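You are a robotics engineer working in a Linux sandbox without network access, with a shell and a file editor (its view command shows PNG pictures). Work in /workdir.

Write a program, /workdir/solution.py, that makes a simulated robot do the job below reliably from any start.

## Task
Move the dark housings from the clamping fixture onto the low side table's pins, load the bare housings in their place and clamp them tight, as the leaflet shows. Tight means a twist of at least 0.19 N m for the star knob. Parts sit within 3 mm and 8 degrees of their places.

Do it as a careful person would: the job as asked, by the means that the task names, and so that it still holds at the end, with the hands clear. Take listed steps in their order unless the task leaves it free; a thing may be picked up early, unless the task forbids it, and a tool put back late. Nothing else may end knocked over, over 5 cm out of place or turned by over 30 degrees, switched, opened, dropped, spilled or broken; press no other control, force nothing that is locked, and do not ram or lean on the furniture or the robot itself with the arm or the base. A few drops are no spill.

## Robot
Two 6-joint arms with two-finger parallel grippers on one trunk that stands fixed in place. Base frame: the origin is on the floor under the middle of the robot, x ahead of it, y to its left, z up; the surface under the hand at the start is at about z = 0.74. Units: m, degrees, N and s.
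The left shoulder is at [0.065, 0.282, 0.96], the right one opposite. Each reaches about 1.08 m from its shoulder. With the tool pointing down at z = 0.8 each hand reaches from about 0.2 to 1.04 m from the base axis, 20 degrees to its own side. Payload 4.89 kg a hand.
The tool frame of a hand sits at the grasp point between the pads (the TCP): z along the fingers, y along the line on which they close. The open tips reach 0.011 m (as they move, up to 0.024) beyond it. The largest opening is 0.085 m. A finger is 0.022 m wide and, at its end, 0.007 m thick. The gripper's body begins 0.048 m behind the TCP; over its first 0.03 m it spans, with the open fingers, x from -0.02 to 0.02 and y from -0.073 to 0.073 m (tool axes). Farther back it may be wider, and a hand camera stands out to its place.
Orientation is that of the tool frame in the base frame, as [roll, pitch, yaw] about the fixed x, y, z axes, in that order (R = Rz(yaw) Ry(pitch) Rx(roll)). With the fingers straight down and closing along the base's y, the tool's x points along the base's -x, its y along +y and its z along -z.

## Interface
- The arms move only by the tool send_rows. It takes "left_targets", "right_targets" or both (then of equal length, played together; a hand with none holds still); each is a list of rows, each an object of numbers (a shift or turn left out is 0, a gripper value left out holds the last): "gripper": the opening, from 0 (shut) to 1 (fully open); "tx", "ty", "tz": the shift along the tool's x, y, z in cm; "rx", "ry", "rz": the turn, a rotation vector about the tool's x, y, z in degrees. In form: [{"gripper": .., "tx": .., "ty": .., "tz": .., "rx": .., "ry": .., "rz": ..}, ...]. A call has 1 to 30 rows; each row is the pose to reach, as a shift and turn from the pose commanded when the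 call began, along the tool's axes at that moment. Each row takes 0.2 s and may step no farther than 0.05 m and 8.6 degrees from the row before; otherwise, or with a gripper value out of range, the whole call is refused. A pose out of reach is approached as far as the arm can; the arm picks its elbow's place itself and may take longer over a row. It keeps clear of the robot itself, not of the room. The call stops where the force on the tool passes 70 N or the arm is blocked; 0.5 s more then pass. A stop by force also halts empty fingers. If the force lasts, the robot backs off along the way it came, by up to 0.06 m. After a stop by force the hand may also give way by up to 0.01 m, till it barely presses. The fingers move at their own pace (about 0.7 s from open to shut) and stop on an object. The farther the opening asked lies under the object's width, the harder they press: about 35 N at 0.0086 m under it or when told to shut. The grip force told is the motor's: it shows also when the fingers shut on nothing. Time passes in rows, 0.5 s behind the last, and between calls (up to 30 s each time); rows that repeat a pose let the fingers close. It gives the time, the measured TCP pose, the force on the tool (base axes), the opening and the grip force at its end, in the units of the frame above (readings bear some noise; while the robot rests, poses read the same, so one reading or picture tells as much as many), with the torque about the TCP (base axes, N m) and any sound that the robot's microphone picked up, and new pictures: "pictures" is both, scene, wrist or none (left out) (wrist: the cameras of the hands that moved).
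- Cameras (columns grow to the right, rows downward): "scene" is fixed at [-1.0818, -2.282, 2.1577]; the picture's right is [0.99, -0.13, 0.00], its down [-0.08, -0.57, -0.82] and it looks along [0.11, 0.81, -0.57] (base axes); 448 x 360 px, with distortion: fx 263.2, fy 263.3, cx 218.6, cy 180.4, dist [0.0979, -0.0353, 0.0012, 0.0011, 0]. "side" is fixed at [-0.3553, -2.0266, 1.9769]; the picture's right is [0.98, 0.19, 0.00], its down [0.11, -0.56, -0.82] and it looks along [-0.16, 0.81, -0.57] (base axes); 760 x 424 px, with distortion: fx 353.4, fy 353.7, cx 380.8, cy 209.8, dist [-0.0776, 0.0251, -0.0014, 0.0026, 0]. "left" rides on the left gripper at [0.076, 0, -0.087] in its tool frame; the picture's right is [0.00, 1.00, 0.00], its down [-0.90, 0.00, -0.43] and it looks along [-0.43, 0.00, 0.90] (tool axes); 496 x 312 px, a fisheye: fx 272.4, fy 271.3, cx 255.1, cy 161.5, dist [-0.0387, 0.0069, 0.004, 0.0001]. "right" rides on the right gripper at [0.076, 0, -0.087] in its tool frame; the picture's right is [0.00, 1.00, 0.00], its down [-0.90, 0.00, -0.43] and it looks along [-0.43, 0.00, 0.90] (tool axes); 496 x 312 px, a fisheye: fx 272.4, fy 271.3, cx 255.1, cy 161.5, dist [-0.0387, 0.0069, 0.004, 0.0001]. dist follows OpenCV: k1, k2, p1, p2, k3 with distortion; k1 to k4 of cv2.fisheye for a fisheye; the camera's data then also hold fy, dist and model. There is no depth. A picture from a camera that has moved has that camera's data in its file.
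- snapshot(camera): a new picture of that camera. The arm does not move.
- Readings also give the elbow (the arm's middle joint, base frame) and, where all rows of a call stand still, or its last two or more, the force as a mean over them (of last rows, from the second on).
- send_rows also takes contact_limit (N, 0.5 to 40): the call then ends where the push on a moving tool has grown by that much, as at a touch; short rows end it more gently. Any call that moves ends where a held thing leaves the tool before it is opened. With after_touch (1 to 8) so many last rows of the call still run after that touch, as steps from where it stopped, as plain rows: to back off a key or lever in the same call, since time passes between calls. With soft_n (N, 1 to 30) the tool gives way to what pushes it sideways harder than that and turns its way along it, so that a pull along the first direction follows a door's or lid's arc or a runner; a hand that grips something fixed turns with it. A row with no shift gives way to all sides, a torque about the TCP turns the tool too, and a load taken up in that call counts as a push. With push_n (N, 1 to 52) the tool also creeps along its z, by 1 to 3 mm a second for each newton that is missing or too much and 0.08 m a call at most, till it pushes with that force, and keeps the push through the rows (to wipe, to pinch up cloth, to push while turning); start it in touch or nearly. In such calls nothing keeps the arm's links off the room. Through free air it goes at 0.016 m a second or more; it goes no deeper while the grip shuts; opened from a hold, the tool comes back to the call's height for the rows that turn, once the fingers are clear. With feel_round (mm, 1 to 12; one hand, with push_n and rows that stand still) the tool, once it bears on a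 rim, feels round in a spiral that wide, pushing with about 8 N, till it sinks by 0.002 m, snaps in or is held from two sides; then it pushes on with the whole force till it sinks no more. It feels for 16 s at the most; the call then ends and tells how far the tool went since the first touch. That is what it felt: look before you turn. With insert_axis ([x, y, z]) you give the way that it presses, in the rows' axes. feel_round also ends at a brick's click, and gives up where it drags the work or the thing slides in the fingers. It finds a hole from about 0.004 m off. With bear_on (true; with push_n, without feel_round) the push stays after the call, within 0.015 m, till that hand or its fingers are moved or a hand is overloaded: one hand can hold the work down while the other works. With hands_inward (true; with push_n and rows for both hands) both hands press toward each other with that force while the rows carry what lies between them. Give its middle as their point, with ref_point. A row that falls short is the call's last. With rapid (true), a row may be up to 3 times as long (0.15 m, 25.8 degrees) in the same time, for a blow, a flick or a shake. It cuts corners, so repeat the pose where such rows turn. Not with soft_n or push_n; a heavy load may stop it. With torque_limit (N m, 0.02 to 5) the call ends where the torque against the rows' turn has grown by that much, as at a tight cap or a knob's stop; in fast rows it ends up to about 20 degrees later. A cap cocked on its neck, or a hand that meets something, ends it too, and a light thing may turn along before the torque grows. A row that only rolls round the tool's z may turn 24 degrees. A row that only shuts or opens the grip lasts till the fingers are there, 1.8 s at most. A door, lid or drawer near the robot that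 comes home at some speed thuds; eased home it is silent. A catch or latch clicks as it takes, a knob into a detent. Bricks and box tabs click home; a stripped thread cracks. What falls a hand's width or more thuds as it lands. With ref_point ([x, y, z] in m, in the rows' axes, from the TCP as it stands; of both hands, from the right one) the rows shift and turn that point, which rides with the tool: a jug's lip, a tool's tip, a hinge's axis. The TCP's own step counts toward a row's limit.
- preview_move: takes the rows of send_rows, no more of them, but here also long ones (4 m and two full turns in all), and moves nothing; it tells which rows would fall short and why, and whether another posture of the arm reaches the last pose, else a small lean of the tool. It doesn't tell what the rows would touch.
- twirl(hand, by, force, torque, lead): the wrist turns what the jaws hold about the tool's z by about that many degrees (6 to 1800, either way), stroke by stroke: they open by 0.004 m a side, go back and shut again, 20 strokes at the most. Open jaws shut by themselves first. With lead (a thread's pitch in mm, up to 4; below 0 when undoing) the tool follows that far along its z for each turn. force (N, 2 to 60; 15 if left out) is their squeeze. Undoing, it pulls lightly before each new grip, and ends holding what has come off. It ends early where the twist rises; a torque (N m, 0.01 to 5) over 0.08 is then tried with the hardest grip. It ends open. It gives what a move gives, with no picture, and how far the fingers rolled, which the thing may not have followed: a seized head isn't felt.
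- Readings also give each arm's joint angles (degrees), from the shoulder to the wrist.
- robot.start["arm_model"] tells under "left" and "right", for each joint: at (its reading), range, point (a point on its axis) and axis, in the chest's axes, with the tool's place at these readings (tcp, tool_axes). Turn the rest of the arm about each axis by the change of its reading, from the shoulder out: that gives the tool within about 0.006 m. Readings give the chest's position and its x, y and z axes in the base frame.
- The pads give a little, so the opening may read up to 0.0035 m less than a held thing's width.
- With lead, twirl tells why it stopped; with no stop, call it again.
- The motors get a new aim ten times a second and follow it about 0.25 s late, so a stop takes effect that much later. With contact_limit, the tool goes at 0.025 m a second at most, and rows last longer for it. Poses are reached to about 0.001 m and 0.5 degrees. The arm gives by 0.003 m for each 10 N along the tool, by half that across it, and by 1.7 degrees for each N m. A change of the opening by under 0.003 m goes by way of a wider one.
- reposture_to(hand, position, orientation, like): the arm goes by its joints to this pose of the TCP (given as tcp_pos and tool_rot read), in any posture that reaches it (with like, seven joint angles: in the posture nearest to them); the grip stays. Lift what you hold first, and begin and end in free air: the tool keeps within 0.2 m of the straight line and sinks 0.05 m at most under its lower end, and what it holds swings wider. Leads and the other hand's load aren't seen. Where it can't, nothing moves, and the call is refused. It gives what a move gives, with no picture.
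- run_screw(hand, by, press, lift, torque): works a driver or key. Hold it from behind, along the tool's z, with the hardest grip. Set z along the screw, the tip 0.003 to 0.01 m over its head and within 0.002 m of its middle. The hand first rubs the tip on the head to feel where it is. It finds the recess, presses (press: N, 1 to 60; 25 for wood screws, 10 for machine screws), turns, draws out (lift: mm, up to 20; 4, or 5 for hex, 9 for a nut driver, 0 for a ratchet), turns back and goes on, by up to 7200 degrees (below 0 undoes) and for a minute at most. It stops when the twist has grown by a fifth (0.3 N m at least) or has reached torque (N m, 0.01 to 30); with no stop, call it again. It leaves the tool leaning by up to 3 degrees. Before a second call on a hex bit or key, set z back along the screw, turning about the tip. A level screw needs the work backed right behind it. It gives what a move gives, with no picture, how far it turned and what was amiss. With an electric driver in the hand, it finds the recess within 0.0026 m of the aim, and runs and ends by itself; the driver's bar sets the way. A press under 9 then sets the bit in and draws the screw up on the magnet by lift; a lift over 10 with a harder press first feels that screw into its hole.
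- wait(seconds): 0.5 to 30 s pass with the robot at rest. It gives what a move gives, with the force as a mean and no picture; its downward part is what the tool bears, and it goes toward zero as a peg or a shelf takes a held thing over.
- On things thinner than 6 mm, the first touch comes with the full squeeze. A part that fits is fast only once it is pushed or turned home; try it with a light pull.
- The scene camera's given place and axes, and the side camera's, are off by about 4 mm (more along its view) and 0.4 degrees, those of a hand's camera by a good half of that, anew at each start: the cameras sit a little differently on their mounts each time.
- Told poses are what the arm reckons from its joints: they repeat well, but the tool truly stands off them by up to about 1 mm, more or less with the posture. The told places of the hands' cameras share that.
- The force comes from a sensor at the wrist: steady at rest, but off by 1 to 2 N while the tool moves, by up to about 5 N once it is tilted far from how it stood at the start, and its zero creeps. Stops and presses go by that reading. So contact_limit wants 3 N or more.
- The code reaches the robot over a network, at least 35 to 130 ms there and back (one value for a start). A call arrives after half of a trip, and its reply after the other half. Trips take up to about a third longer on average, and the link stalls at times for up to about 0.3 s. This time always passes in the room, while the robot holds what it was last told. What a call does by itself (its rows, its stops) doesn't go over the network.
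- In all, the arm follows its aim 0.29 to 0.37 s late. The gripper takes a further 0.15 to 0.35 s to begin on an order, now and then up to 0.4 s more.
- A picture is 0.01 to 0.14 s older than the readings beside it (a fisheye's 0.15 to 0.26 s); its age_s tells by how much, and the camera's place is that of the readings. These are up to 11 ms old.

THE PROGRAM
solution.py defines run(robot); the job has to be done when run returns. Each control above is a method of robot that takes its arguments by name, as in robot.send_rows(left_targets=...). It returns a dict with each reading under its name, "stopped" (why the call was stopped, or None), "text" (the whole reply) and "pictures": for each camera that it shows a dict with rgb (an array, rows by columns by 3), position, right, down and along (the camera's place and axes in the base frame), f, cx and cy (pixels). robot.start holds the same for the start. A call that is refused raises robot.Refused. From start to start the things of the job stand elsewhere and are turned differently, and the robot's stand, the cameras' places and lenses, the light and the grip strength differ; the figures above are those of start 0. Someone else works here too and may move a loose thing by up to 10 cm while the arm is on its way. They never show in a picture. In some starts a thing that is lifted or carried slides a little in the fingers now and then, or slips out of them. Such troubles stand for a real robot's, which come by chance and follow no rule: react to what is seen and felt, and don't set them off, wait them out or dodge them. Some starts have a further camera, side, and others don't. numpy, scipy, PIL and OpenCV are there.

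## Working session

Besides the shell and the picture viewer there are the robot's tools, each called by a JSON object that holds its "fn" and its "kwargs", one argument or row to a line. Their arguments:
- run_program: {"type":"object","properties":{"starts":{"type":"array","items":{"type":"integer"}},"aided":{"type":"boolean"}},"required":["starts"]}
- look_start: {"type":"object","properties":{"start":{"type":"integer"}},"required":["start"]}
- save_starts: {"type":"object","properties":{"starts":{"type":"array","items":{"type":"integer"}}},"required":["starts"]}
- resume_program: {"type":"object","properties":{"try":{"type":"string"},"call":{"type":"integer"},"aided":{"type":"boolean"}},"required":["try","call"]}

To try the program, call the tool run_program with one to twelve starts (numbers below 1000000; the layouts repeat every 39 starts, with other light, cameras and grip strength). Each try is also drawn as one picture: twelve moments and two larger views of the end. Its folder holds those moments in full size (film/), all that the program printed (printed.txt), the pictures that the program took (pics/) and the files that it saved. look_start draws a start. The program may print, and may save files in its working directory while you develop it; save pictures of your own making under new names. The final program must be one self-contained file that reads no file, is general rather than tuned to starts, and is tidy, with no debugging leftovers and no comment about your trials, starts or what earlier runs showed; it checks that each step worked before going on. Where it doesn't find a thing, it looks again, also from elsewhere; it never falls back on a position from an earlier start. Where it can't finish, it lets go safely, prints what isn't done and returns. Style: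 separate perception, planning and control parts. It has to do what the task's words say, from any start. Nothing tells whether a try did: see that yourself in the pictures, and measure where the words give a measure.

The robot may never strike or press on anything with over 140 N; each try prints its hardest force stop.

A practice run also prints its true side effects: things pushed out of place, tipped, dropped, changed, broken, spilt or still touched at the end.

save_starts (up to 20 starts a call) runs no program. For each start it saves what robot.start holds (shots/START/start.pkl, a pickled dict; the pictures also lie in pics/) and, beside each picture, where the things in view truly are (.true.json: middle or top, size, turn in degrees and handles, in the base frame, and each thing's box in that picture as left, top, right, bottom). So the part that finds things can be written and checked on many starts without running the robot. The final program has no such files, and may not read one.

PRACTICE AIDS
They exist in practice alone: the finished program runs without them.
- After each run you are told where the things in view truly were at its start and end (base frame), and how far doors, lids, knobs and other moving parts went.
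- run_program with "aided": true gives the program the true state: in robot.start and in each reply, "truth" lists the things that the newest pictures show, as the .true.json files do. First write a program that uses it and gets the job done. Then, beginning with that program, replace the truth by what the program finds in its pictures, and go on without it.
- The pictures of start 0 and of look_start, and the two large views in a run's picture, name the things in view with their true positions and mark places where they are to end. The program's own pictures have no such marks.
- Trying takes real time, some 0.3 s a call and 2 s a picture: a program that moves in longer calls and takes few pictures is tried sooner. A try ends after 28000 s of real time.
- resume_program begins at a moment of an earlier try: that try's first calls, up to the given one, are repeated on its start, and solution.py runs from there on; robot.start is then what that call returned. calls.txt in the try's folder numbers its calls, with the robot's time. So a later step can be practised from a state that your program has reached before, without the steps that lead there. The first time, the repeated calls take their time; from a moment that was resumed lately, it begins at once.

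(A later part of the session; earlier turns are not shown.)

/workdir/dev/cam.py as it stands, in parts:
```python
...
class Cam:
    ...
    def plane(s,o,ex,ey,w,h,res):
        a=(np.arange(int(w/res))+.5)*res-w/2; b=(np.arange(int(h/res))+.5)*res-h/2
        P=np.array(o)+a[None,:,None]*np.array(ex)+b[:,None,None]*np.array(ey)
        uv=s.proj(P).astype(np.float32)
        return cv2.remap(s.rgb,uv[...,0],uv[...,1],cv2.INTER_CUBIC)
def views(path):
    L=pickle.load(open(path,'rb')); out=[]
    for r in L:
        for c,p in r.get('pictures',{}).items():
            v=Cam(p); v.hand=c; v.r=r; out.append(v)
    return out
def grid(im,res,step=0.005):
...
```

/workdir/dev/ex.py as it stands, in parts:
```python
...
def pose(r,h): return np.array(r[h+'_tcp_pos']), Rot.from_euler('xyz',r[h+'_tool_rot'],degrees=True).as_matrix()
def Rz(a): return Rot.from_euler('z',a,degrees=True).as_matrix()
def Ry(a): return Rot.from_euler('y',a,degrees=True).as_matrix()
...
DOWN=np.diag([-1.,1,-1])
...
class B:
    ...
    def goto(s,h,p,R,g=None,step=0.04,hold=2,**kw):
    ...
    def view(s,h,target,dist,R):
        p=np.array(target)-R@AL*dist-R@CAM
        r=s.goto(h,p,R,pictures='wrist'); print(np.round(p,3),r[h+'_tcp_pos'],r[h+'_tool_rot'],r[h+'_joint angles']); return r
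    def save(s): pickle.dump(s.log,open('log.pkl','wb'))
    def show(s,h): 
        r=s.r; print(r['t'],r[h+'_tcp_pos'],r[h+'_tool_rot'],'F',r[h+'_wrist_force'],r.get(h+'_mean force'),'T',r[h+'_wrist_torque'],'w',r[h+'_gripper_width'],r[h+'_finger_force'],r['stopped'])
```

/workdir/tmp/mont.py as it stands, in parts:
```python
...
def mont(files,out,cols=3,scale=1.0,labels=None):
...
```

{"fn": "resume_program", "kwargs": {
  "try": "runs/008_start0",
  "call": 91,
  "aided": true
}}

```text
start 0: the program ran to its end; ended at 386 s after 6 calls; force stops 0; side effects: none; picture: runs/009_start0/film.png
truly, at the start (base frame, m): small bare housing middle [0.74, 0.067, 0.782], turned -169.0 degrees; small dark housing middle [0.737, -0.34, 0.782], turned 125.0 degrees; small bare housing middle [0.734, 0.215, 0.782], turned 136.0 degrees; small dark housing middle [0.446, -0.266, 0.782], turned 91.0 degrees; small bare housing middle [0.707, -0.061, 0.782], turned -129.0 degrees; small dark housing middle [0.438, 0.011, 0.782], turned -105.0 degrees; small bare housing middle [0.571, 0.086, 0.782], turned 130.0 degrees; small dark housing middle [0.58, -0.184, 0.796], turned -95.0 degrees; clamp spider middle [0.508, 0.292, 0.75], turned -136.0 degrees; star knob middle [0.515, -0.628, 0.75], turned 131.0 degrees
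truly, at the end (base frame, m): small bare housing middle [0.625, -0.152, 0.808], turned -90.0 degrees; small dark housing middle [0.737, -0.34, 0.782], turned 125.0 degrees; small bare housing middle [0.525, -0.152, 0.808], turned -90.0 degrees; small dark housing middle [0.547, -0.325, 0.851], turned -90.0 degrees; small bare housing middle [0.625, -0.048, 0.808], turned 90.0 degrees; small dark housing middle [0.438, 0.011, 0.782], turned -105.0 degrees; small bare housing middle [0.525, -0.048, 0.808], turned 90.0 degrees; small dark housing middle [0.643, -0.325, 0.851], turned -90.0 degrees; clamp spider middle [0.575, -0.1, 0.86], turned -180.0 degrees; star knob middle [0.575, -0.1, 0.88], turned 121.0 degrees; leaflet middle [0.911, -0.069, 0.873], turned -88.0 degrees
['t: 279.8', 'right_tcp_pos: [0.5749, -0.1001, 0.8999]', 'right_tool_rot: [-179.5, 0.2, -179.9]', 'right_wrist_force: [0.4, 0.5, -0.4]', 'right_mean force: [0.35, 0.15, -0.14]', 'right_wrist_torque: [-0.08, 0.04, 0.0]', 'right_gripper_width: 0.0516', 'right_finger_force: 0.0', 'right_joint angles: [19.3, 22.3, 0.0, 100.3, 122.6, 90.5, 19.3]', 'right_elbow: [0.21, -0.36, 1.353]', 'fingers rolled: 900.0', 'strokes: 7']
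{'stopped': None, 't': 279.8, 'fingers rolled': 900.0, 'strokes': 7, 'pictures': {}}
[{'name': 'star knob', 'centre': [0.575, -0.1, 0.885], 'size': [0.04, 0.034, 0.02], 'yaw': -60.0, 'tilt': 0, 'foot_top_z': [0.875, 0.895]}]
['t: 347.4', 'right_tcp_pos: [0.575, -0.1001, 0.8978]', 'right_tool_rot: [-179.6, 0.0, 179.8]', 'right_wrist_force: [-0.3, -0.3, 0.2]', 'right_mean force: [-0.21, -0.07, 0.23]', 'right_wrist_torque: [0.02, -0.05, 0.01]', 'right_gripper_width: 0.0516', 'right_finger_force: 0.0', 'right_joint angles: [19.3, 22.5, 0.0, 100.3, 122.7, 90.4, 19.4]', 'right_elbow: [0.2109, -0.3601, 1.353]', 'fingers rolled: 900.0', 'strokes: 7']
{'stopped': None, 't': 347.4, 'fingers rolled': 900.0, 'strokes': 7, 'pictures': {}}
[{'name': 'star knob', 'centre': [0.575, -0.1, 0.882], 'size': [0.04, 0.034, 0.02], 'yaw': 120.0, 'tilt': 0, 'foot_top_z': [0.872, 0.892]}]
['t: 386.3', 'right_tcp_pos: [0.5751, -0.0997, 0.8966]', 'right_tool_rot: [-179.7, -0.5, -118.7]', 'right_wrist_force: [0.1, 0.4, -0.1]', 'right_mean force: [0.1, 0.37, -0.01]', 'right_wrist_torque: [-0.08, 0.02, 0.0]', 'right_gripper_width: 0.0516', 'right_finger_force: 0.0', 'right_joint angles: [19.3, 22.7, 0.0, 100.3, 122.8, 90.6, -41.9]', 'right_elbow: [0.2119, -0.359, 1.3519]', 'fingers rolled: 335.0', 'strokes: 5', 'stopped: the twist at the wrist rose to the torque asked for']
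{'stopped': 'the twist at the wrist rose to the torque asked for', 't': 386.3, 'fingers rolled': 335.0, 'strokes': 5, 'pictures': {}}
[{'name': 'star knob', 'centre': [0.575, -0.1, 0.88], 'size': [0.04, 0.034, 0.02], 'yaw': 121.0, 'tilt': 0, 'foot_top_z': [0.87, 0.89]}]
```

View /workdir/tmp/a.png

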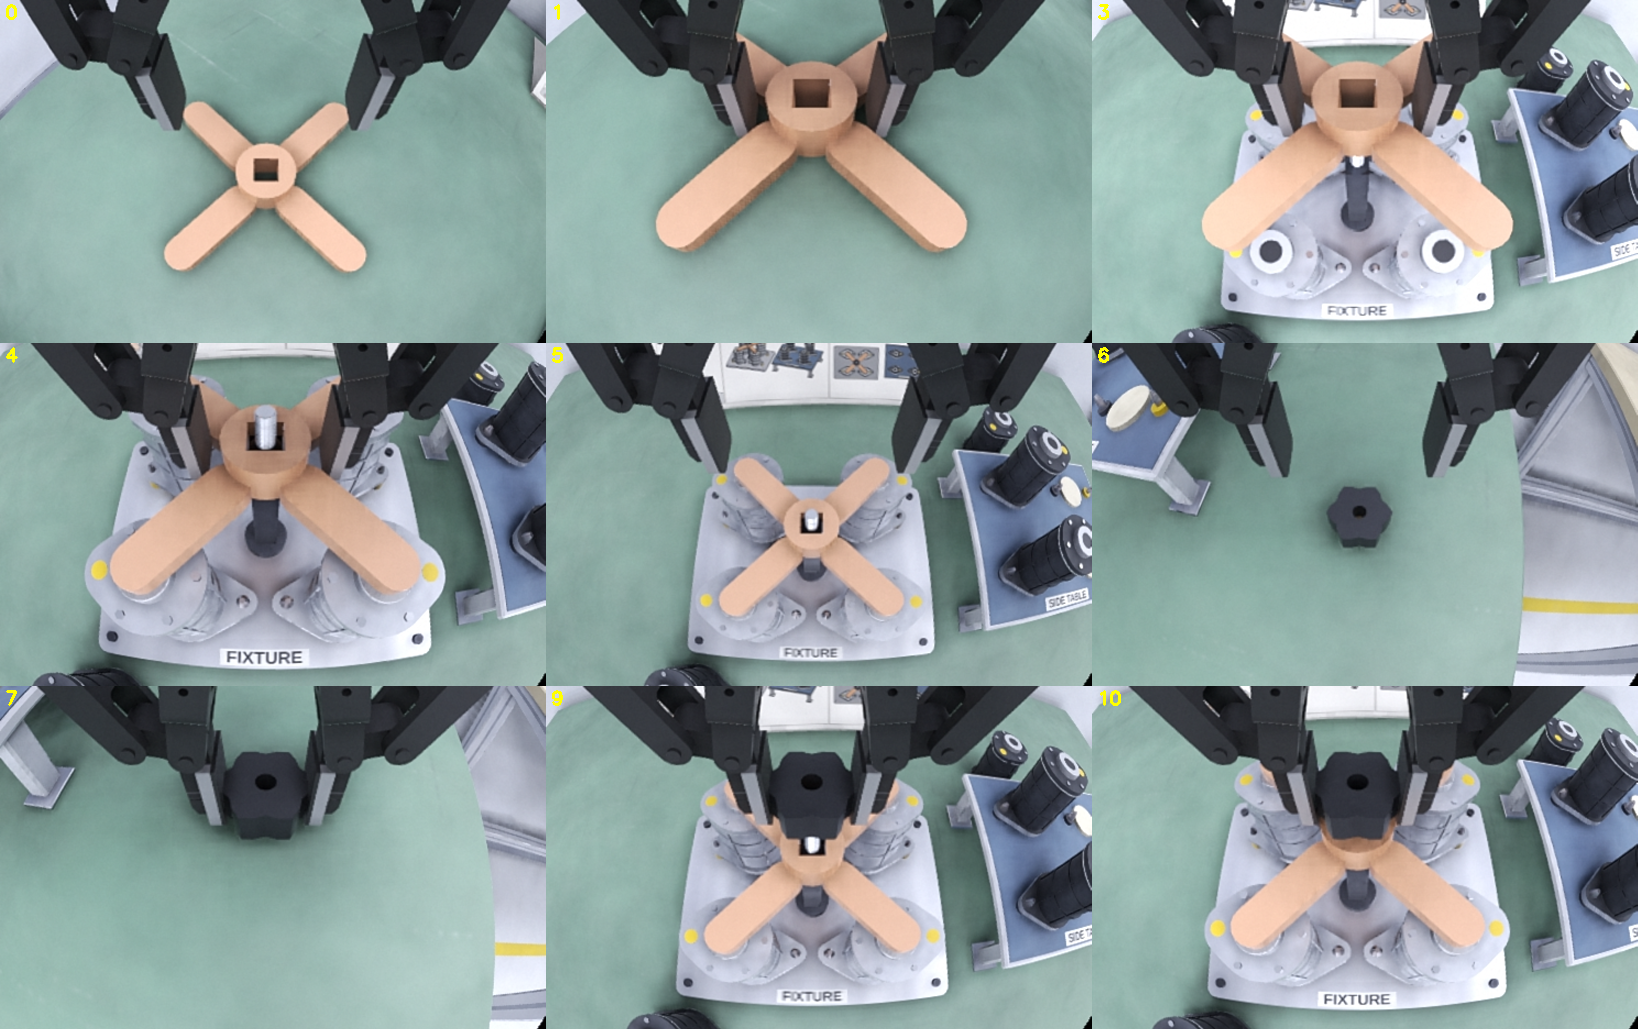

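```bash
cd /workdir
cat > solution.py <<'E'
import sys; sys.path.insert(0,'/workdir/dev')
from ex import *
def run(robot):
    b=B(robot); h='right'
    b.r=robot.wait(seconds=1); b.show(h)
    b.r=robot.send_rows(right_targets=[{'gripper':0}]*5); b.show(h)
    for i in range(22):
        b.r=robot.send_rows(right_targets=[{'rz':1.5},{'rz':3},{'rz':3},{'rz':3}],pictures='wrist' if i%3==2 else 'none'); b.show(h)
        print([l for l in b.r['text'].split('\n') if not l.startswith(('left','chest','right','t:'))],[(t['yaw'],t['centre']) for t in b.r.get('truth',[]) if 'knob' in t['name']])
E
```

```text
(no output)
```

{"fn": "resume_program", "kwargs": {
  "try": "runs/009_start0",
  "call": 97,
  "aided": true
}}

```text
start 0: the program ran to its end; ended at 424 s after 24 calls; force stops 0; side effects: co knob is still touched; picture: runs/010_start0/film.png
truly, at the start (base frame, m): small bare housing middle [0.74, 0.067, 0.782], turned -169.0 degrees; small dark housing middle [0.737, -0.34, 0.782], turned 125.0 degrees; small bare housing middle [0.734, 0.215, 0.782], turned 136.0 degrees; small dark housing middle [0.446, -0.266, 0.782], turned 91.0 degrees; small bare housing middle [0.707, -0.061, 0.782], turned -129.0 degrees; small dark housing middle [0.438, 0.011, 0.782], turned -105.0 degrees; small bare housing middle [0.571, 0.086, 0.782], turned 130.0 degrees; small dark housing middle [0.58, -0.184, 0.796], turned -95.0 degrees; clamp spider middle [0.508, 0.292, 0.75], turned -136.0 degrees; star knob middle [0.515, -0.628, 0.75], turned 131.0 degrees
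truly, at the end (base frame, m): small bare housing middle [0.625, -0.152, 0.808], turned -90.0 degrees; small dark housing middle [0.737, -0.34, 0.782], turned 125.0 degrees; small bare housing middle [0.525, -0.152, 0.808], turned -90.0 degrees; small dark housing middle [0.547, -0.325, 0.851], turned -90.0 degrees; small bare housing middle [0.625, -0.048, 0.808], turned 90.0 degrees; small dark housing middle [0.438, 0.011, 0.782], turned -105.0 degrees; small bare housing middle [0.525, -0.048, 0.808], turned 90.0 degrees; small dark housing middle [0.643, -0.325, 0.851], turned -90.0 degrees; clamp spider middle [0.575, -0.1, 0.86], turned -180.0 degrees; star knob middle [0.575, -0.1, 0.88], turned 120.0 degrees; leaflet middle [0.911, -0.069, 0.873], turned -88.0 degrees
0997, 0.8962] [-179.5, -0.4, -141.7] F [-0.2, -0.2, 0.1] [0.2, -0.23, 0.3] T [-0.07, 0.01, 0.61] w 0.0392 34.3 None
[] [(120.0, [0.575, -0.1, 0.88])]
404.2 [0.5759, -0.0997, 0.8963] [-179.6, -0.5, -144.8] F [0.2, -0.2, 0.1] [0.14, 0.15, 0.19] T [-0.07, 0.03, 0.61] w 0.0396 34.8 None
[] [(120.0, [0.575, -0.1, 0.88])]
405.8 [0.5759, -0.0996, 0.8964] [-179.6, -0.2, -147.5] F [0.6, 0.0, -0.3] [0.57, -0.05, 0.01] T [0.03, 0.02, 0.52] w 0.0396 35.3 None
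[] [(120.0, [0.575, -0.1, 0.88])]
407.3 [0.5757, -0.0998, 0.8964] [-179.6, -0.2, -150.6] F [0.6, 0.2, 0.0] [0.63, 0.23, -0.15] T [-0.05, 0.03, 0.46] w 0.0396 34.7 None
[] [(120.0, [0.575, -0.1, 0.88])]
408.8 [0.5757, -0.0999, 0.8965] [-179.7, -0.3, -154.1] F [0.0, 0.0, -0.1] [-0.01, 0.18, -0.13] T [-0.02, 0.03, 0.38] w 0.0396 34.6 None
[] [(120.0, [0.575, -0.1, 0.88])]
410.3 [0.5757, -0.0999, 0.8967] [-179.5, -0.3, -157.3] F [0.1, 0.7, -0.1] [0.24, 0.47, 0.19] T [-0.06, 0.0, 0.29] w 0.0396 35.1 None
[] [(120.0, [0.575, -0.1, 0.88])]
411.8 [0.5757, -0.0999, 0.8968] [-179.5, 0.0, -160.1] F [-0.2, 0.0, 0.0] [-0.17, -0.03, 0.05] T [0.01, 0.04, 0.19] w 0.0392 34.7 None
[] [(120.0, [0.575, -0.1, 0.88])]
413.3 [0.5754, -0.1, 0.8968] [-179.4, -0.3, -163.3] F [-0.3, -0.3, -0.3] [-0.17, 0.01, -0.39] T [0.14, 0.09, 0.13] w 0.0388 35.2 None
[] [(120.0, [0.575, -0.1, 0.88])]
414.8 [0.5755, -0.1, 0.8969] [-179.5, 0.0, -166.4] F [-0.3, 0.3, 0.0] [-0.24, 0.27, -0.04] T [-0.03, -0.03, 0.03] w 0.038 34.8 None
[] [(120.0, [0.575, -0.1, 0.88])]
416.2 [0.5754, -0.1001, 0.8971] [-179.6, 0.0, -169.6] F [2.8, -0.7, -0.3] [2.7, -0.48, -0.14] T [0.0, 0.04, -0.04] w 0.0376 34.7 None
[] [(120.0, [0.575, -0.1, 0.88])]
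418.5 [0.5753, -0.1001, 0.8971] [-179.5, -0.2, -172.7] F [-0.9, 0.3, 2.7] [-0.26, -0.02, 0.65] T [-0.06, -0.03, -0.1] w 0.0369 34.2 None
[] [(120.0, [0.575, -0.1, 0.88])]
420.0 [0.5751, -0.1002, 0.8971] [-179.6, 0.2, -176.0] F [-1.1, -0.5, 2.4] [-1.15, -0.41, 2.52] T [0.08, 0.09, -0.17] w 0.0356 34.8 None
[] [(120.0, [0.575, -0.1, 0.88])]
421.5 [0.5752, -0.1001, 0.8971] [-179.5, 0.0, -178.7] F [-0.6, 0.3, 3.0] [-0.36, 0.05, 2.97] T [-0.05, -0.02, 0.08] w 0.0348 34.9 None
[] [(120.0, [0.575, -0.1, 0.88])]
422.9 [0.5753, -0.1002, 0.8971] [-179.6, 0.0, 179.4] F [0.2, -0.7, 2.9] [0.53, -0.6, 3.07] T [0.02, 0.06, 0.6] w 0.0344 34.4 None
[] [(120.0, [0.575, -0.1, 0.88])]
424.4 [0.5755, -0.1001, 0.8969] [-179.5, 0.0, 177.2] F [1.2, -0.7, 3.0] [0.83, -0.95, 2.78] T [0.1, 0.04, 1.12] w 0.0352 35.3 None
[] [(120.0, [0.575, -0.1, 0.88])]
```

```bash
cd /workdir; cut -c1-170 runs/010_start0/printed.txt | paste - - | awk '{print}' | sed 's/F \[.*T \[/T [/'
```

```text
388.1 [0.5753, -0.0997, 0.8966] [-179.7, -0.5, -118.7] T [-0.05, 0.01, 0.01] w 0.0344 34.9 None
391.6 [0.5754, -0.0997, 0.8967] [-179.7, -0.6, -120.5] T [-0.03, 0.04, 0.56] w 0.0344 34.6 None	[] [(120.0, [0.575, -0.1, 0.88])]
393.0 [0.5755, -0.0995, 0.8967] [-179.7, -0.7, -122.9] T [-0.07, 0.01, 0.99] w 0.0352 34.6 None	[] [(120.0, [0.575, -0.1, 0.88])]
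394.5 [0.5755, -0.0996, 0.8966] [-179.6, -0.6, -126.0] T [-0.05, 0.11, 0.95] w 0.0364 35.3 None	[] [(120.0, [0.575, -0.1, 0.88])]
396.0 [0.5756, -0.0994, 0.8964] [-179.5, -0.5, -129.1] T [-0.1, 0.07, 0.93] w 0.0372 35.2 None	[] [(120.0, [0.575, -0.1, 0.88])]
397.4 [0.5758, -0.0993, 0.8964] [-179.6, -0.6, -132.2] T [-0.06, -0.02, 0.84] w 0.0376 35.0 None	[] [(120.0, [0.575, -0.1, 0.88])]
398.9 [0.5759, -0.0994, 0.8963] [-179.5, -0.4, -135.5] T [-0.01, 0.02, 0.72] w 0.0384 34.7 None	[] [(120.0, [0.575, -0.1, 0.88])]
400.4 [0.5756, -0.0998, 0.8962] [-179.6, -0.5, -138.3] T [0.03, 0.07, 0.71] w 0.0388 34.8 None	[] [(120.0, [0.575, -0.1, 0.88])]
402.7 [0.5757, -0.0997, 0.8962] [-179.5, -0.4, -141.7] T [-0.07, 0.01, 0.61] w 0.0392 34.3 None	[] [(120.0, [0.575, -0.1, 0.88])]
404.2 [0.5759, -0.0997, 0.8963] [-179.6, -0.5, -144.8] T [-0.07, 0.03, 0.61] w 0.0396 34.8 None	[] [(120.0, [0.575, -0.1, 0.88])]
405.8 [0.5759, -0.0996, 0.8964] [-179.6, -0.2, -147.5] T [0.03, 0.02, 0.52] w 0.0396 35.3 None	[] [(120.0, [0.575, -0.1, 0.88])]
407.3 [0.5757, -0.0998, 0.8964] [-179.6, -0.2, -150.6] T [-0.05, 0.03, 0.46] w 0.0396 34.7 None	[] [(120.0, [0.575, -0.1, 0.88])]
408.8 [0.5757, -0.0999, 0.8965] [-179.7, -0.3, -154.1] T [-0.02, 0.03, 0.38] w 0.0396 34.6 None	[] [(120.0, [0.575, -0.1, 0.88])]
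410.3 [0.5757, -0.0999, 0.8967] [-179.5, -0.3, -157.3] T [-0.06, 0.0, 0.29] w 0.0396 35.1 None	[] [(120.0, [0.575, -0.1, 0.88])]
411.8 [0.5757, -0.0999, 0.8968] [-179.5, 0.0, -160.1] T [0.01, 0.04, 0.19] w 0.0392 34.7 None	[] [(120.0, [0.575, -0.1, 0.88])]
413.3 [0.5754, -0.1, 0.8968] [-179.4, -0.3, -163.3] T [0.14, 0.09, 0.13] w 0.0388 35.2 None	[] [(120.0, [0.575, -0.1, 0.88])]
414.8 [0.5755, -0.1, 0.8969] [-179.5, 0.0, -166.4] T [-0.03, -0.03, 0.03] w 0.038 34.8 None	[] [(120.0, [0.575, -0.1, 0.88])]
416.2 [0.5754, -0.1001, 0.8971] [-179.6, 0.0, -169.6] T [0.0, 0.04, -0.04] w 0.0376 34.7 None	[] [(120.0, [0.575, -0.1, 0.88])]
418.5 [0.5753, -0.1001, 0.8971] [-179.5, -0.2, -172.7] T [-0.06, -0.03, -0.1] w 0.0369 34.2 None	[] [(120.0, [0.575, -0.1, 0.88])]
420.0 [0.5751, -0.1002, 0.8971] [-179.6, 0.2, -176.0] T [0.08, 0.09, -0.17] w 0.0356 34.8 None	[] [(120.0, [0.575, -0.1, 0.88])]
421.5 [0.5752, -0.1001, 0.8971] [-179.5, 0.0, -178.7] T [-0.05, -0.02, 0.08] w 0.0348 34.9 None	[] [(120.0, [0.575, -0.1, 0.88])]
422.9 [0.5753, -0.1002, 0.8971] [-179.6, 0.0, 179.4] T [0.02, 0.06, 0.6] w 0.0344 34.4 None	[] [(120.0, [0.575, -0.1, 0.88])]
424.4 [0.5755, -0.1001, 0.8969] [-179.5, 0.0, 177.2] T [0.1, 0.04, 1.12] w 0.0352 35.3 None	[] [(120.0, [0.575, -0.1, 0.88])]
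```

```bash
cd /workdir
cat > solution.py <<'E'
import sys; sys.path.insert(0,'/workdir/dev')
from ex import *
def run(robot):
    b=B(robot); h='right'
    P=np.array([0.55,-0.1,1.0])
    b.goto(h,P,DOWN)
    b.view('left',P+[0,0,0.07],0.27,Rz(-90)@Ry(-55)@DOWN)
    for g in (1,0.75,0.45):
        b.goto(h,P,Rz(90)@DOWN,g=g,hold=4); r=robot.snapshot(camera='left'); r.update({k:v for k,v in b.r.items() if k!='pictures'}); b.log.append(r)
    b.goto(h,P,Rz(-60)@DOWN,g=1)
    b.goto(h,P,Rz(-90)@DOWN,g=1); r=robot.snapshot(camera='left'); r.update({k:v for k,v in b.r.items() if k!='pictures'}); b.log.append(r)
    b.goto(h,P,DOWN,g=1)
    b.view('left',P+[-0.1,0,0.17],0.4,Rz(-90)@Ry(-55)@DOWN)
    b.save()
    b.goto('left',[0.45,0.55,1.15],DOWN)
    b.r=robot.wait(seconds=2); b.show(h)
    for d in ([10,0,5,0],[-10,0,-5,0],[0,10,5,40],[0,0,0,-40],[0,-10,-5,0],[.1,0,0,0],[.1,0,0,0],[-.1,0,0,0],[-.1,0,0,0],[0,.05,0,0],[0,-.05,0,0],[0,0,3,0],[0,0,-3,0]):
        rows=[dict(tx=d[0]*f,ty=d[1]*f,tz=d[2]*f,rz=d[3]*f) for f in (.2,.4,.6,.8,1)]
        print(d)
        b.r=robot.send_rows(right_targets=rows); print('  ',b.r['t'],*pose(b.r,h)[:1],b.r[h+'_tool_rot'])
        for w in (0.5,2):
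            b.r=robot.wait(seconds=w); print('  ',b.r['t'],*pose(b.r,h)[:1],b.r[h+'_tool_rot'])
    print(robot.preview_move(right_targets=[dict(tx=-30),dict(tx=-60)]))
    print(robot.preview_move(right_targets=[dict(tx=-3)]))
E
```

```text
(no output)
```

{"fn": "run_program", "kwargs": {
  "starts": [0]
}}

```text
start 0: the program ran to its end; ended at 102 s after 56 calls; force stops 0; side effects: none; picture: runs/011_start0/film.png
truly, at the start (base frame, m): small bare housing middle [0.74, 0.067, 0.782], turned -169.0 degrees; small dark housing middle [0.737, -0.34, 0.782], turned 125.0 degrees; small bare housing middle [0.734, 0.215, 0.782], turned 136.0 degrees; small dark housing middle [0.446, -0.266, 0.782], turned 91.0 degrees; small bare housing middle [0.707, -0.061, 0.782], turned -129.0 degrees; small dark housing middle [0.438, 0.011, 0.782], turned -105.0 degrees; small bare housing middle [0.571, 0.086, 0.782], turned 130.0 degrees; small dark housing middle [0.58, -0.184, 0.796], turned -95.0 degrees; clamp spider middle [0.508, 0.292, 0.75], turned -136.0 degrees; star knob middle [0.515, -0.628, 0.75], turned 131.0 degrees
truly, at the end (base frame, m): small bare housing middle [0.74, 0.067, 0.782], turned -169.0 degrees; small dark housing middle [0.737, -0.34, 0.782], turned 125.0 degrees; small bare housing middle [0.734, 0.215, 0.782], turned 136.0 degrees; small dark housing middle [0.446, -0.266, 0.782], turned 91.0 degrees; small bare housing middle [0.707, -0.061, 0.782], turned -129.0 degrees; small dark housing middle [0.438, 0.011, 0.782], turned -105.0 degrees; small bare housing middle [0.571, 0.086, 0.782], turned 130.0 degrees; small dark housing middle [0.58, -0.184, 0.796], turned -95.0 degrees; clamp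 spider middle [0.508, 0.292, 0.75], turned -136.0 degrees; star knob middle [0.515, -0.628, 0.75], turned 131.0 degrees; leaflet middle [0.911, -0.069, 0.873], turned -88.0 degrees
40]
   44.6 [5.501e-01 1.000e-04 9.497e-01] [-179.8, 0.1, 139.7]
   45.7 [ 5.503e-01 -2.000e-04  9.499e-01] [-180.0, 0.1, 139.9]
   48.3 [ 5.503e-01 -2.000e-04  9.498e-01] [-180.0, 0.1, 139.9]
[0, 0, 0, -40]
   49.9 [5.503e-01 6.000e-04 9.499e-01] [-180.0, 0.1, 179.9]
   51.0 [5.502e-01 6.000e-04 9.498e-01] [-180.0, 0.1, 179.7]
   53.6 [5.502e-01 6.000e-04 9.499e-01] [-180.0, 0.1, 179.7]
[0, -10, -5, 0]
   55.3 [ 0.5494 -0.0999  1.    ] [179.9, 0.1, 179.7]
   56.4 [ 0.5493 -0.0998  0.9999] [-180.0, 0.1, 179.7]
   59.2 [ 0.5493 -0.0998  0.9999] [-180.0, 0.1, 179.7]
[0.1, 0, 0, 0]
   60.9 [ 0.5484 -0.0996  0.9999] [-180.0, 0.1, 179.8]
   61.9 [ 0.5484 -0.0996  0.9999] [-180.0, 0.1, 179.7]
   64.5 [ 0.5484 -0.0996  1.    ] [-180.0, 0.1, 179.7]
[0.1, 0, 0, 0]
   66.2 [ 0.5474 -0.0994  0.9999] [-180.0, 0.1, 179.7]
   67.3 [ 0.5474 -0.0994  1.    ] [-180.0, 0.1, 179.7]
   69.9 [ 0.5474 -0.0995  1.    ] [-180.0, 0.1, 179.7]
[-0.1, 0, 0, 0]
   71.5 [ 0.5484 -0.0995  0.9999] [-180.0, 0.1, 179.7]
   72.6 [ 0.5484 -0.0995  0.9999] [-180.0, 0.1, 179.7]
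   75.2 [ 0.5484 -0.0995  0.9999] [-180.0, 0.1, 179.7]
[-0.1, 0, 0, 0]
   76.9 [ 0.5492 -0.0998  0.9999] [-180.0, 0.1, 179.7]
   78.0 [ 0.5492 -0.0998  0.9999] [-180.0, 0.1, 179.7]
   80.6 [ 0.5492 -0.0998  0.9999] [-180.0, 0.1, 179.7]
[0, 0.05, 0, 0]
   82.3 [ 0.5492 -0.0998  0.9999] [-180.0, 0.1, 179.7]
   83.4 [ 0.5492 -0.0998  0.9999] [-180.0, 0.1, 179.7]
   86.0 [ 0.5492 -0.0998  0.9999] [-180.0, 0.1, 179.7]
[0, -0.05, 0, 0]
   87.6 [ 0.5492 -0.0998  0.9999] [-180.0, 0.1, 179.7]
   88.7 [ 0.5492 -0.0998  0.9999] [-180.0, 0.1, 179.7]
   91.3 [ 0.5493 -0.0998  0.9999] [-180.0, 0.1, 179.7]
[0, 0, 3, 0]
   93.0 [ 0.5492 -0.0996  0.97  ] [-180.0, 0.1, 179.7]
   94.1 [ 0.5492 -0.0996  0.9701] [-180.0, 0.1, 179.7]
   96.7 [ 0.5492 -0.0996  0.9701] [-180.0, 0.1, 179.7]
[0, 0, -3, 0]
   98.3 [ 0.5497 -0.0996  1.    ] [-180.0, 0.1, 179.7]
   99.4 [ 0.5497 -0.0996  0.9997] [-180.0, 0.1, 179.7]
   102.0 [ 0.5497 -0.0996  0.9998] [-180.0, 0.1, 179.7]
{'stopped': None, 'text': 'right hand would fall short: row 2 (row 2: joint 3 at its end (1 is at the shoulder); short by 0.271 m and 0.0 degrees; no clear posture reaches the last pose from here)', 'right hand would fall short': 'row 2 (row 2: joint 3 at its end (1 is at the shoulder); short by 0.271 m and 0.0 degrees; no clear posture reaches the last pose from here)', 'pictures': {}}
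{'stopped': None, 'text': 'every row is in reach', 'every row is in reach': '', 'pictures': {}}
```

```bash
cd /workdir; cat > tmp/m5.py <<'E'
import sys; sys.path[:0]=['dev','tmp']
from cam import *; from mont import mont
V=views('runs/011_start0/log.pkl')
ims=[]
for v in V[:5]:
    p=np.array(v.r['right_tcp_pos']); ims.append(grid(v.plane(p+[0,0,.07],[-1,0,0],[0,0,-1],.22,.22,.0004),.0004,0.01))
v=V[5];p=np.array(v.r['right_tcp_pos']); ims.append(grid(v.plane(p+[-.1,0,.2],[-1,0,0],[0,0,-1],.55,.55,.001),.001,0.02))
mont(ims,'tmp/a.png',3)
E
python3 tmp/m5.py; tail -n +3 runs/011_start0/printed.txt | paste - - - - | cut -c1-900
```

```text
32.2 [0.55, -0.0998, 1.0] [179.8, -0.1, 179.5] F [0.0, 0.0, -0.2] [-0.1, 0.06, -0.14] T [-0.01, 0.0, -0.01] w 0.0853 0.0 None	[10, 0, 5, 0]	   33.9 [ 0.45   -0.0994  0.9492] [179.8, 0.0, 179.5]	   35.0 [ 0.4501 -0.0995  0.9492] [179.8, -0.1, 179.5]
   37.6 [ 0.4501 -0.0995  0.9492] [179.8, -0.1, 179.5]	[-10, 0, -5, 0]	   39.2 [ 0.5494 -0.0999  1.    ] [179.8, -0.1, 179.5]	   40.3 [ 0.5492 -0.0999  0.9998] [179.8, -0.1, 179.5]
   42.9 [ 0.5492 -0.0999  0.9998] [179.8, -0.1, 179.5]	[0, 10, 5, 40]	   44.6 [5.501e-01 1.000e-04 9.497e-01] [-179.8, 0.1, 139.7]	   45.7 [ 5.503e-01 -2.000e-04  9.499e-01] [-180.0, 0.1, 139.9]
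   48.3 [ 5.503e-01 -2.000e-04  9.498e-01] [-180.0, 0.1, 139.9]	[0, 0, 0, -40]	   49.9 [5.503e-01 6.000e-04 9.499e-01] [-180.0, 0.1, 179.9]	   51.0 [5.502e-01 6.000e-04 9.498e-01] [-180.0, 0.1, 179.7]
   53.6 [5.502e-01 6.000e-04 9.499e-01] [-180.0, 0.1, 179.7]	[0, -10, -5, 0]	   55.3 [ 0.5494 -0.0999  1.    ] [179.9, 0.1, 179.7]	   56.4 [ 0.5493 -0.0998  0.9999] [-180.0, 0.1, 179.7]
   59.2 [ 0.5493 -0.0998  0.9999] [-180.0, 0.1, 179.7]	[0.1, 0, 0, 0]	   60.9 [ 0.5484 -0.0996  0.9999] [-180.0, 0.1, 179.8]	   61.9 [ 0.5484 -0.0996  0.9999] [-180.0, 0.1, 179.7]
   64.5 [ 0.5484 -0.0996  1.    ] [-180.0, 0.1, 179.7]	[0.1, 0, 0, 0]	   66.2 [ 0.5474 -0.0994  0.9999] [-180.0, 0.1, 179.7]	   67.3 [ 0.5474 -0.0994  1.    ] [-180.0, 0.1, 179.7]
   69.9 [ 0.5474 -0.0995  1.    ] [-180.0, 0.1, 179.7]	[-0.1, 0, 0, 0]	   71.5 [ 0.5484 -0.0995  0.9999] [-180.0, 0.1, 179.7]	   72.6 [ 0.5484 -0.0995  0.9999] [-180.0, 0.1, 179.7]
   75.2 [ 0.5484 -0.0995  0.9999] [-180.0, 0.1, 179.7]	[-0.1, 0, 0, 0]	   76.9 [ 0.5492 -0.0998  0.9999] [-180.0, 0.1, 179.7]	   78.0 [ 0.5492 -0.0998  0.9999] [-180.0, 0.1, 179.7]
   80.6 [ 0.5492 -0.0998  0.9999] [-180.0, 0.1, 179.7]	[0, 0.05, 0, 0]	   82.3 [ 0.5492 -0.0998  0.9999] [-180.0, 0.1, 179.7]	   83.4 [ 0.5492 -0.0998  0.9999] [-180.0, 0.1, 179.7]
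   86.0 [ 0.5492 -0.0998  0.9999] [-180.0, 0.1, 179.7]	[0, -0.05, 0, 0]	   87.6 [ 0.5492 -0.0998  0.9999] [-180.0, 0.1, 179.7]	   88.7 [ 0.5492 -0.0998  0.9999] [-180.0, 0.1, 179.7]
   91.3 [ 0.5493 -0.0998  0.9999] [-180.0, 0.1, 179.7]	[0, 0, 3, 0]	   93.0 [ 0.5492 -0.0996  0.97  ] [-180.0, 0.1, 179.7]	   94.1 [ 0.5492 -0.0996  0.9701] [-180.0, 0.1, 179.7]
   96.7 [ 0.5492 -0.0996  0.9701] [-180.0, 0.1, 179.7]	[0, 0, -3, 0]	   98.3 [ 0.5497 -0.0996  1.    ] [-180.0, 0.1, 179.7]	   99.4 [ 0.5497 -0.0996  0.9997] [-180.0, 0.1, 179.7]
   102.0 [ 0.5497 -0.0996  0.9998] [-180.0, 0.1, 179.7]	{'stopped': None, 'text': 'right hand would fall short: row 2 (row 2: joint 3 at its end (1 is at the shoulder); short by 0.271 m and 0.0 degrees; no clear posture reaches the last pose from here)', 'right hand would fall short': 'row 2 (row 2: joint 3 at its end (1 is at the shoulder); short by 0.271 m and 0.0 degrees; no clear posture reaches the last pose from here)', 'pictures': {}}	{'stopped': None, 'text': 'every row is in reach', 'every row is in reach': '', 'pictures': {}}	
```

View /workdir/tmp/a.png

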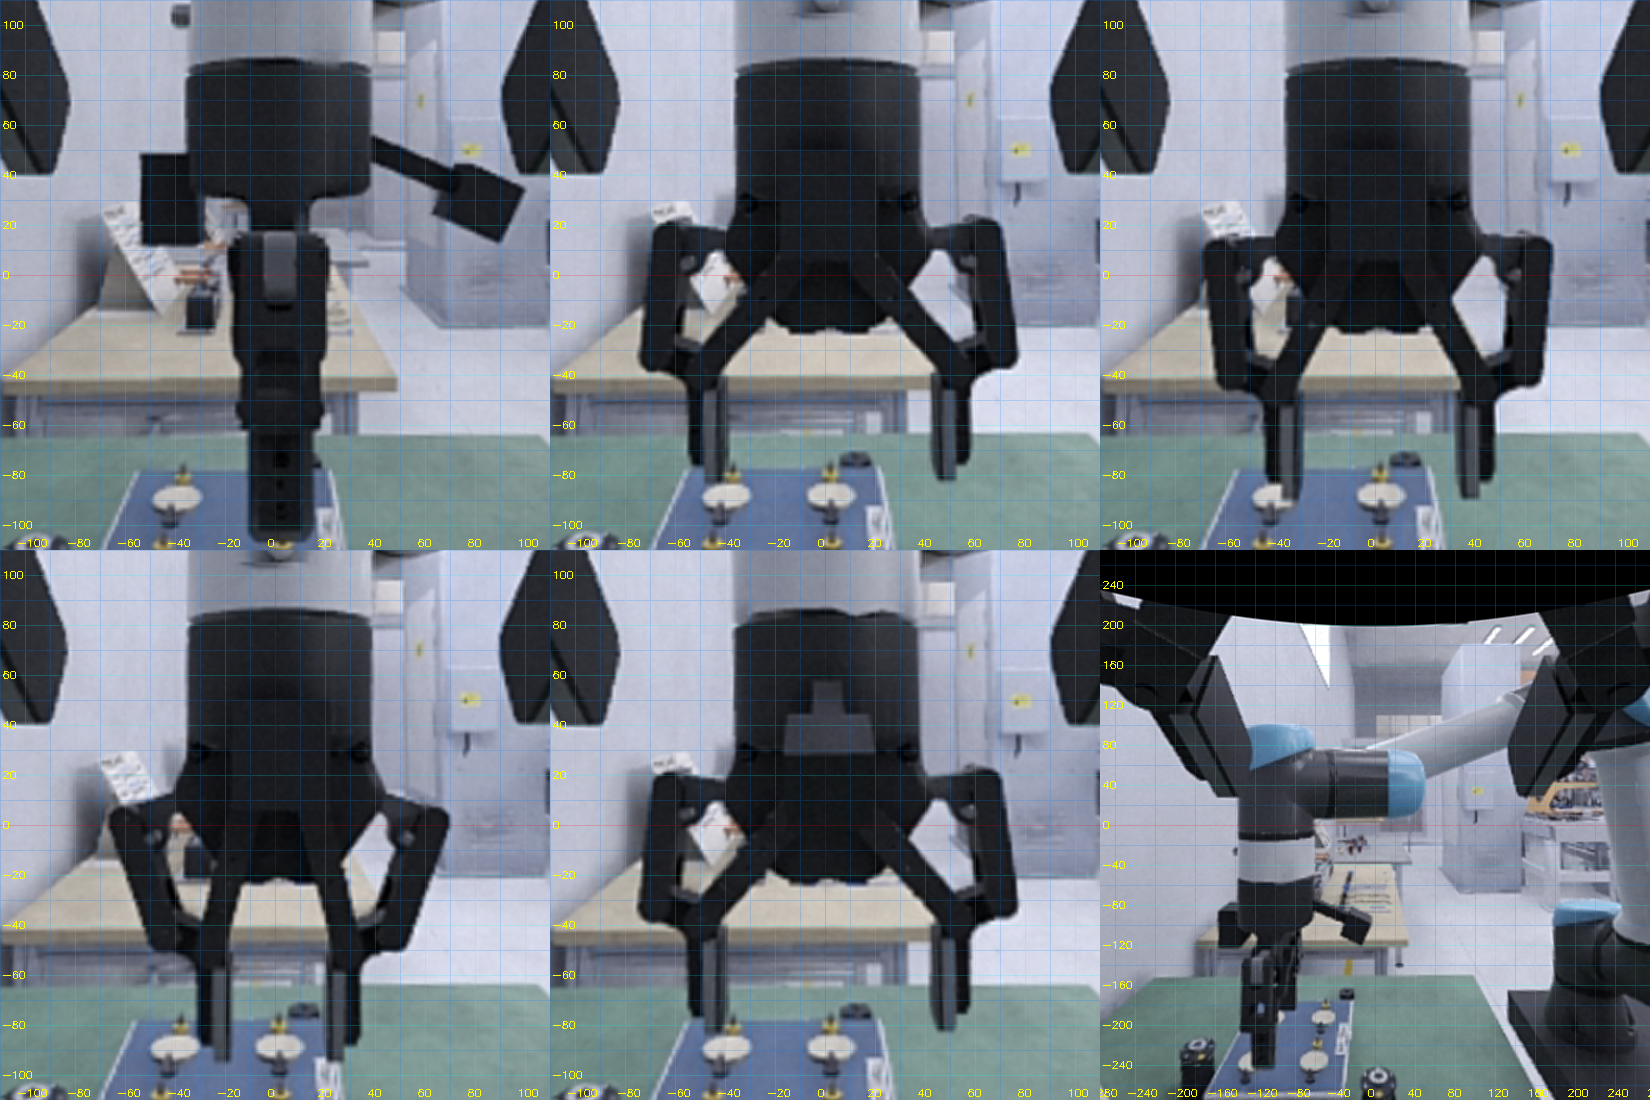

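```bash
cd /workdir
cat > solution.py <<'E'
import sys; sys.path.insert(0,'/workdir/dev')
from ex import *
def run(robot):
    b=B(robot); b.log.append(robot.start)
    b.goto('left',[0.45,0.55,1.15],DOWN)
    for x,y,z,psi,lean in ((.55,-.05,1.08,0,10),(.76,-.15,1.08,90,0),(.78,-.45,1.08,90,15),(.52,-.55,1.08,0,10),(.74,-.55,1.08,-90,10),(.60,-.25,1.05,-90,10)):
        b.goto('right',[x,y,z],Rz(psi)@Ry(lean)@DOWN,pictures='wrist',step=0.048); b.show('right')
    b.goto('right',[0.45,-0.55,1.15],DOWN)
    for x,y,z,psi,lean in ((.55,.2,1.08,0,10),(.78,.15,1.08,-90,10)):
        b.goto('left',[x,y,z],Rz(psi)@Ry(lean)@DOWN,pictures='wrist',step=0.048); b.show('left')
    b.save()
E
```

```text
(no output)
```

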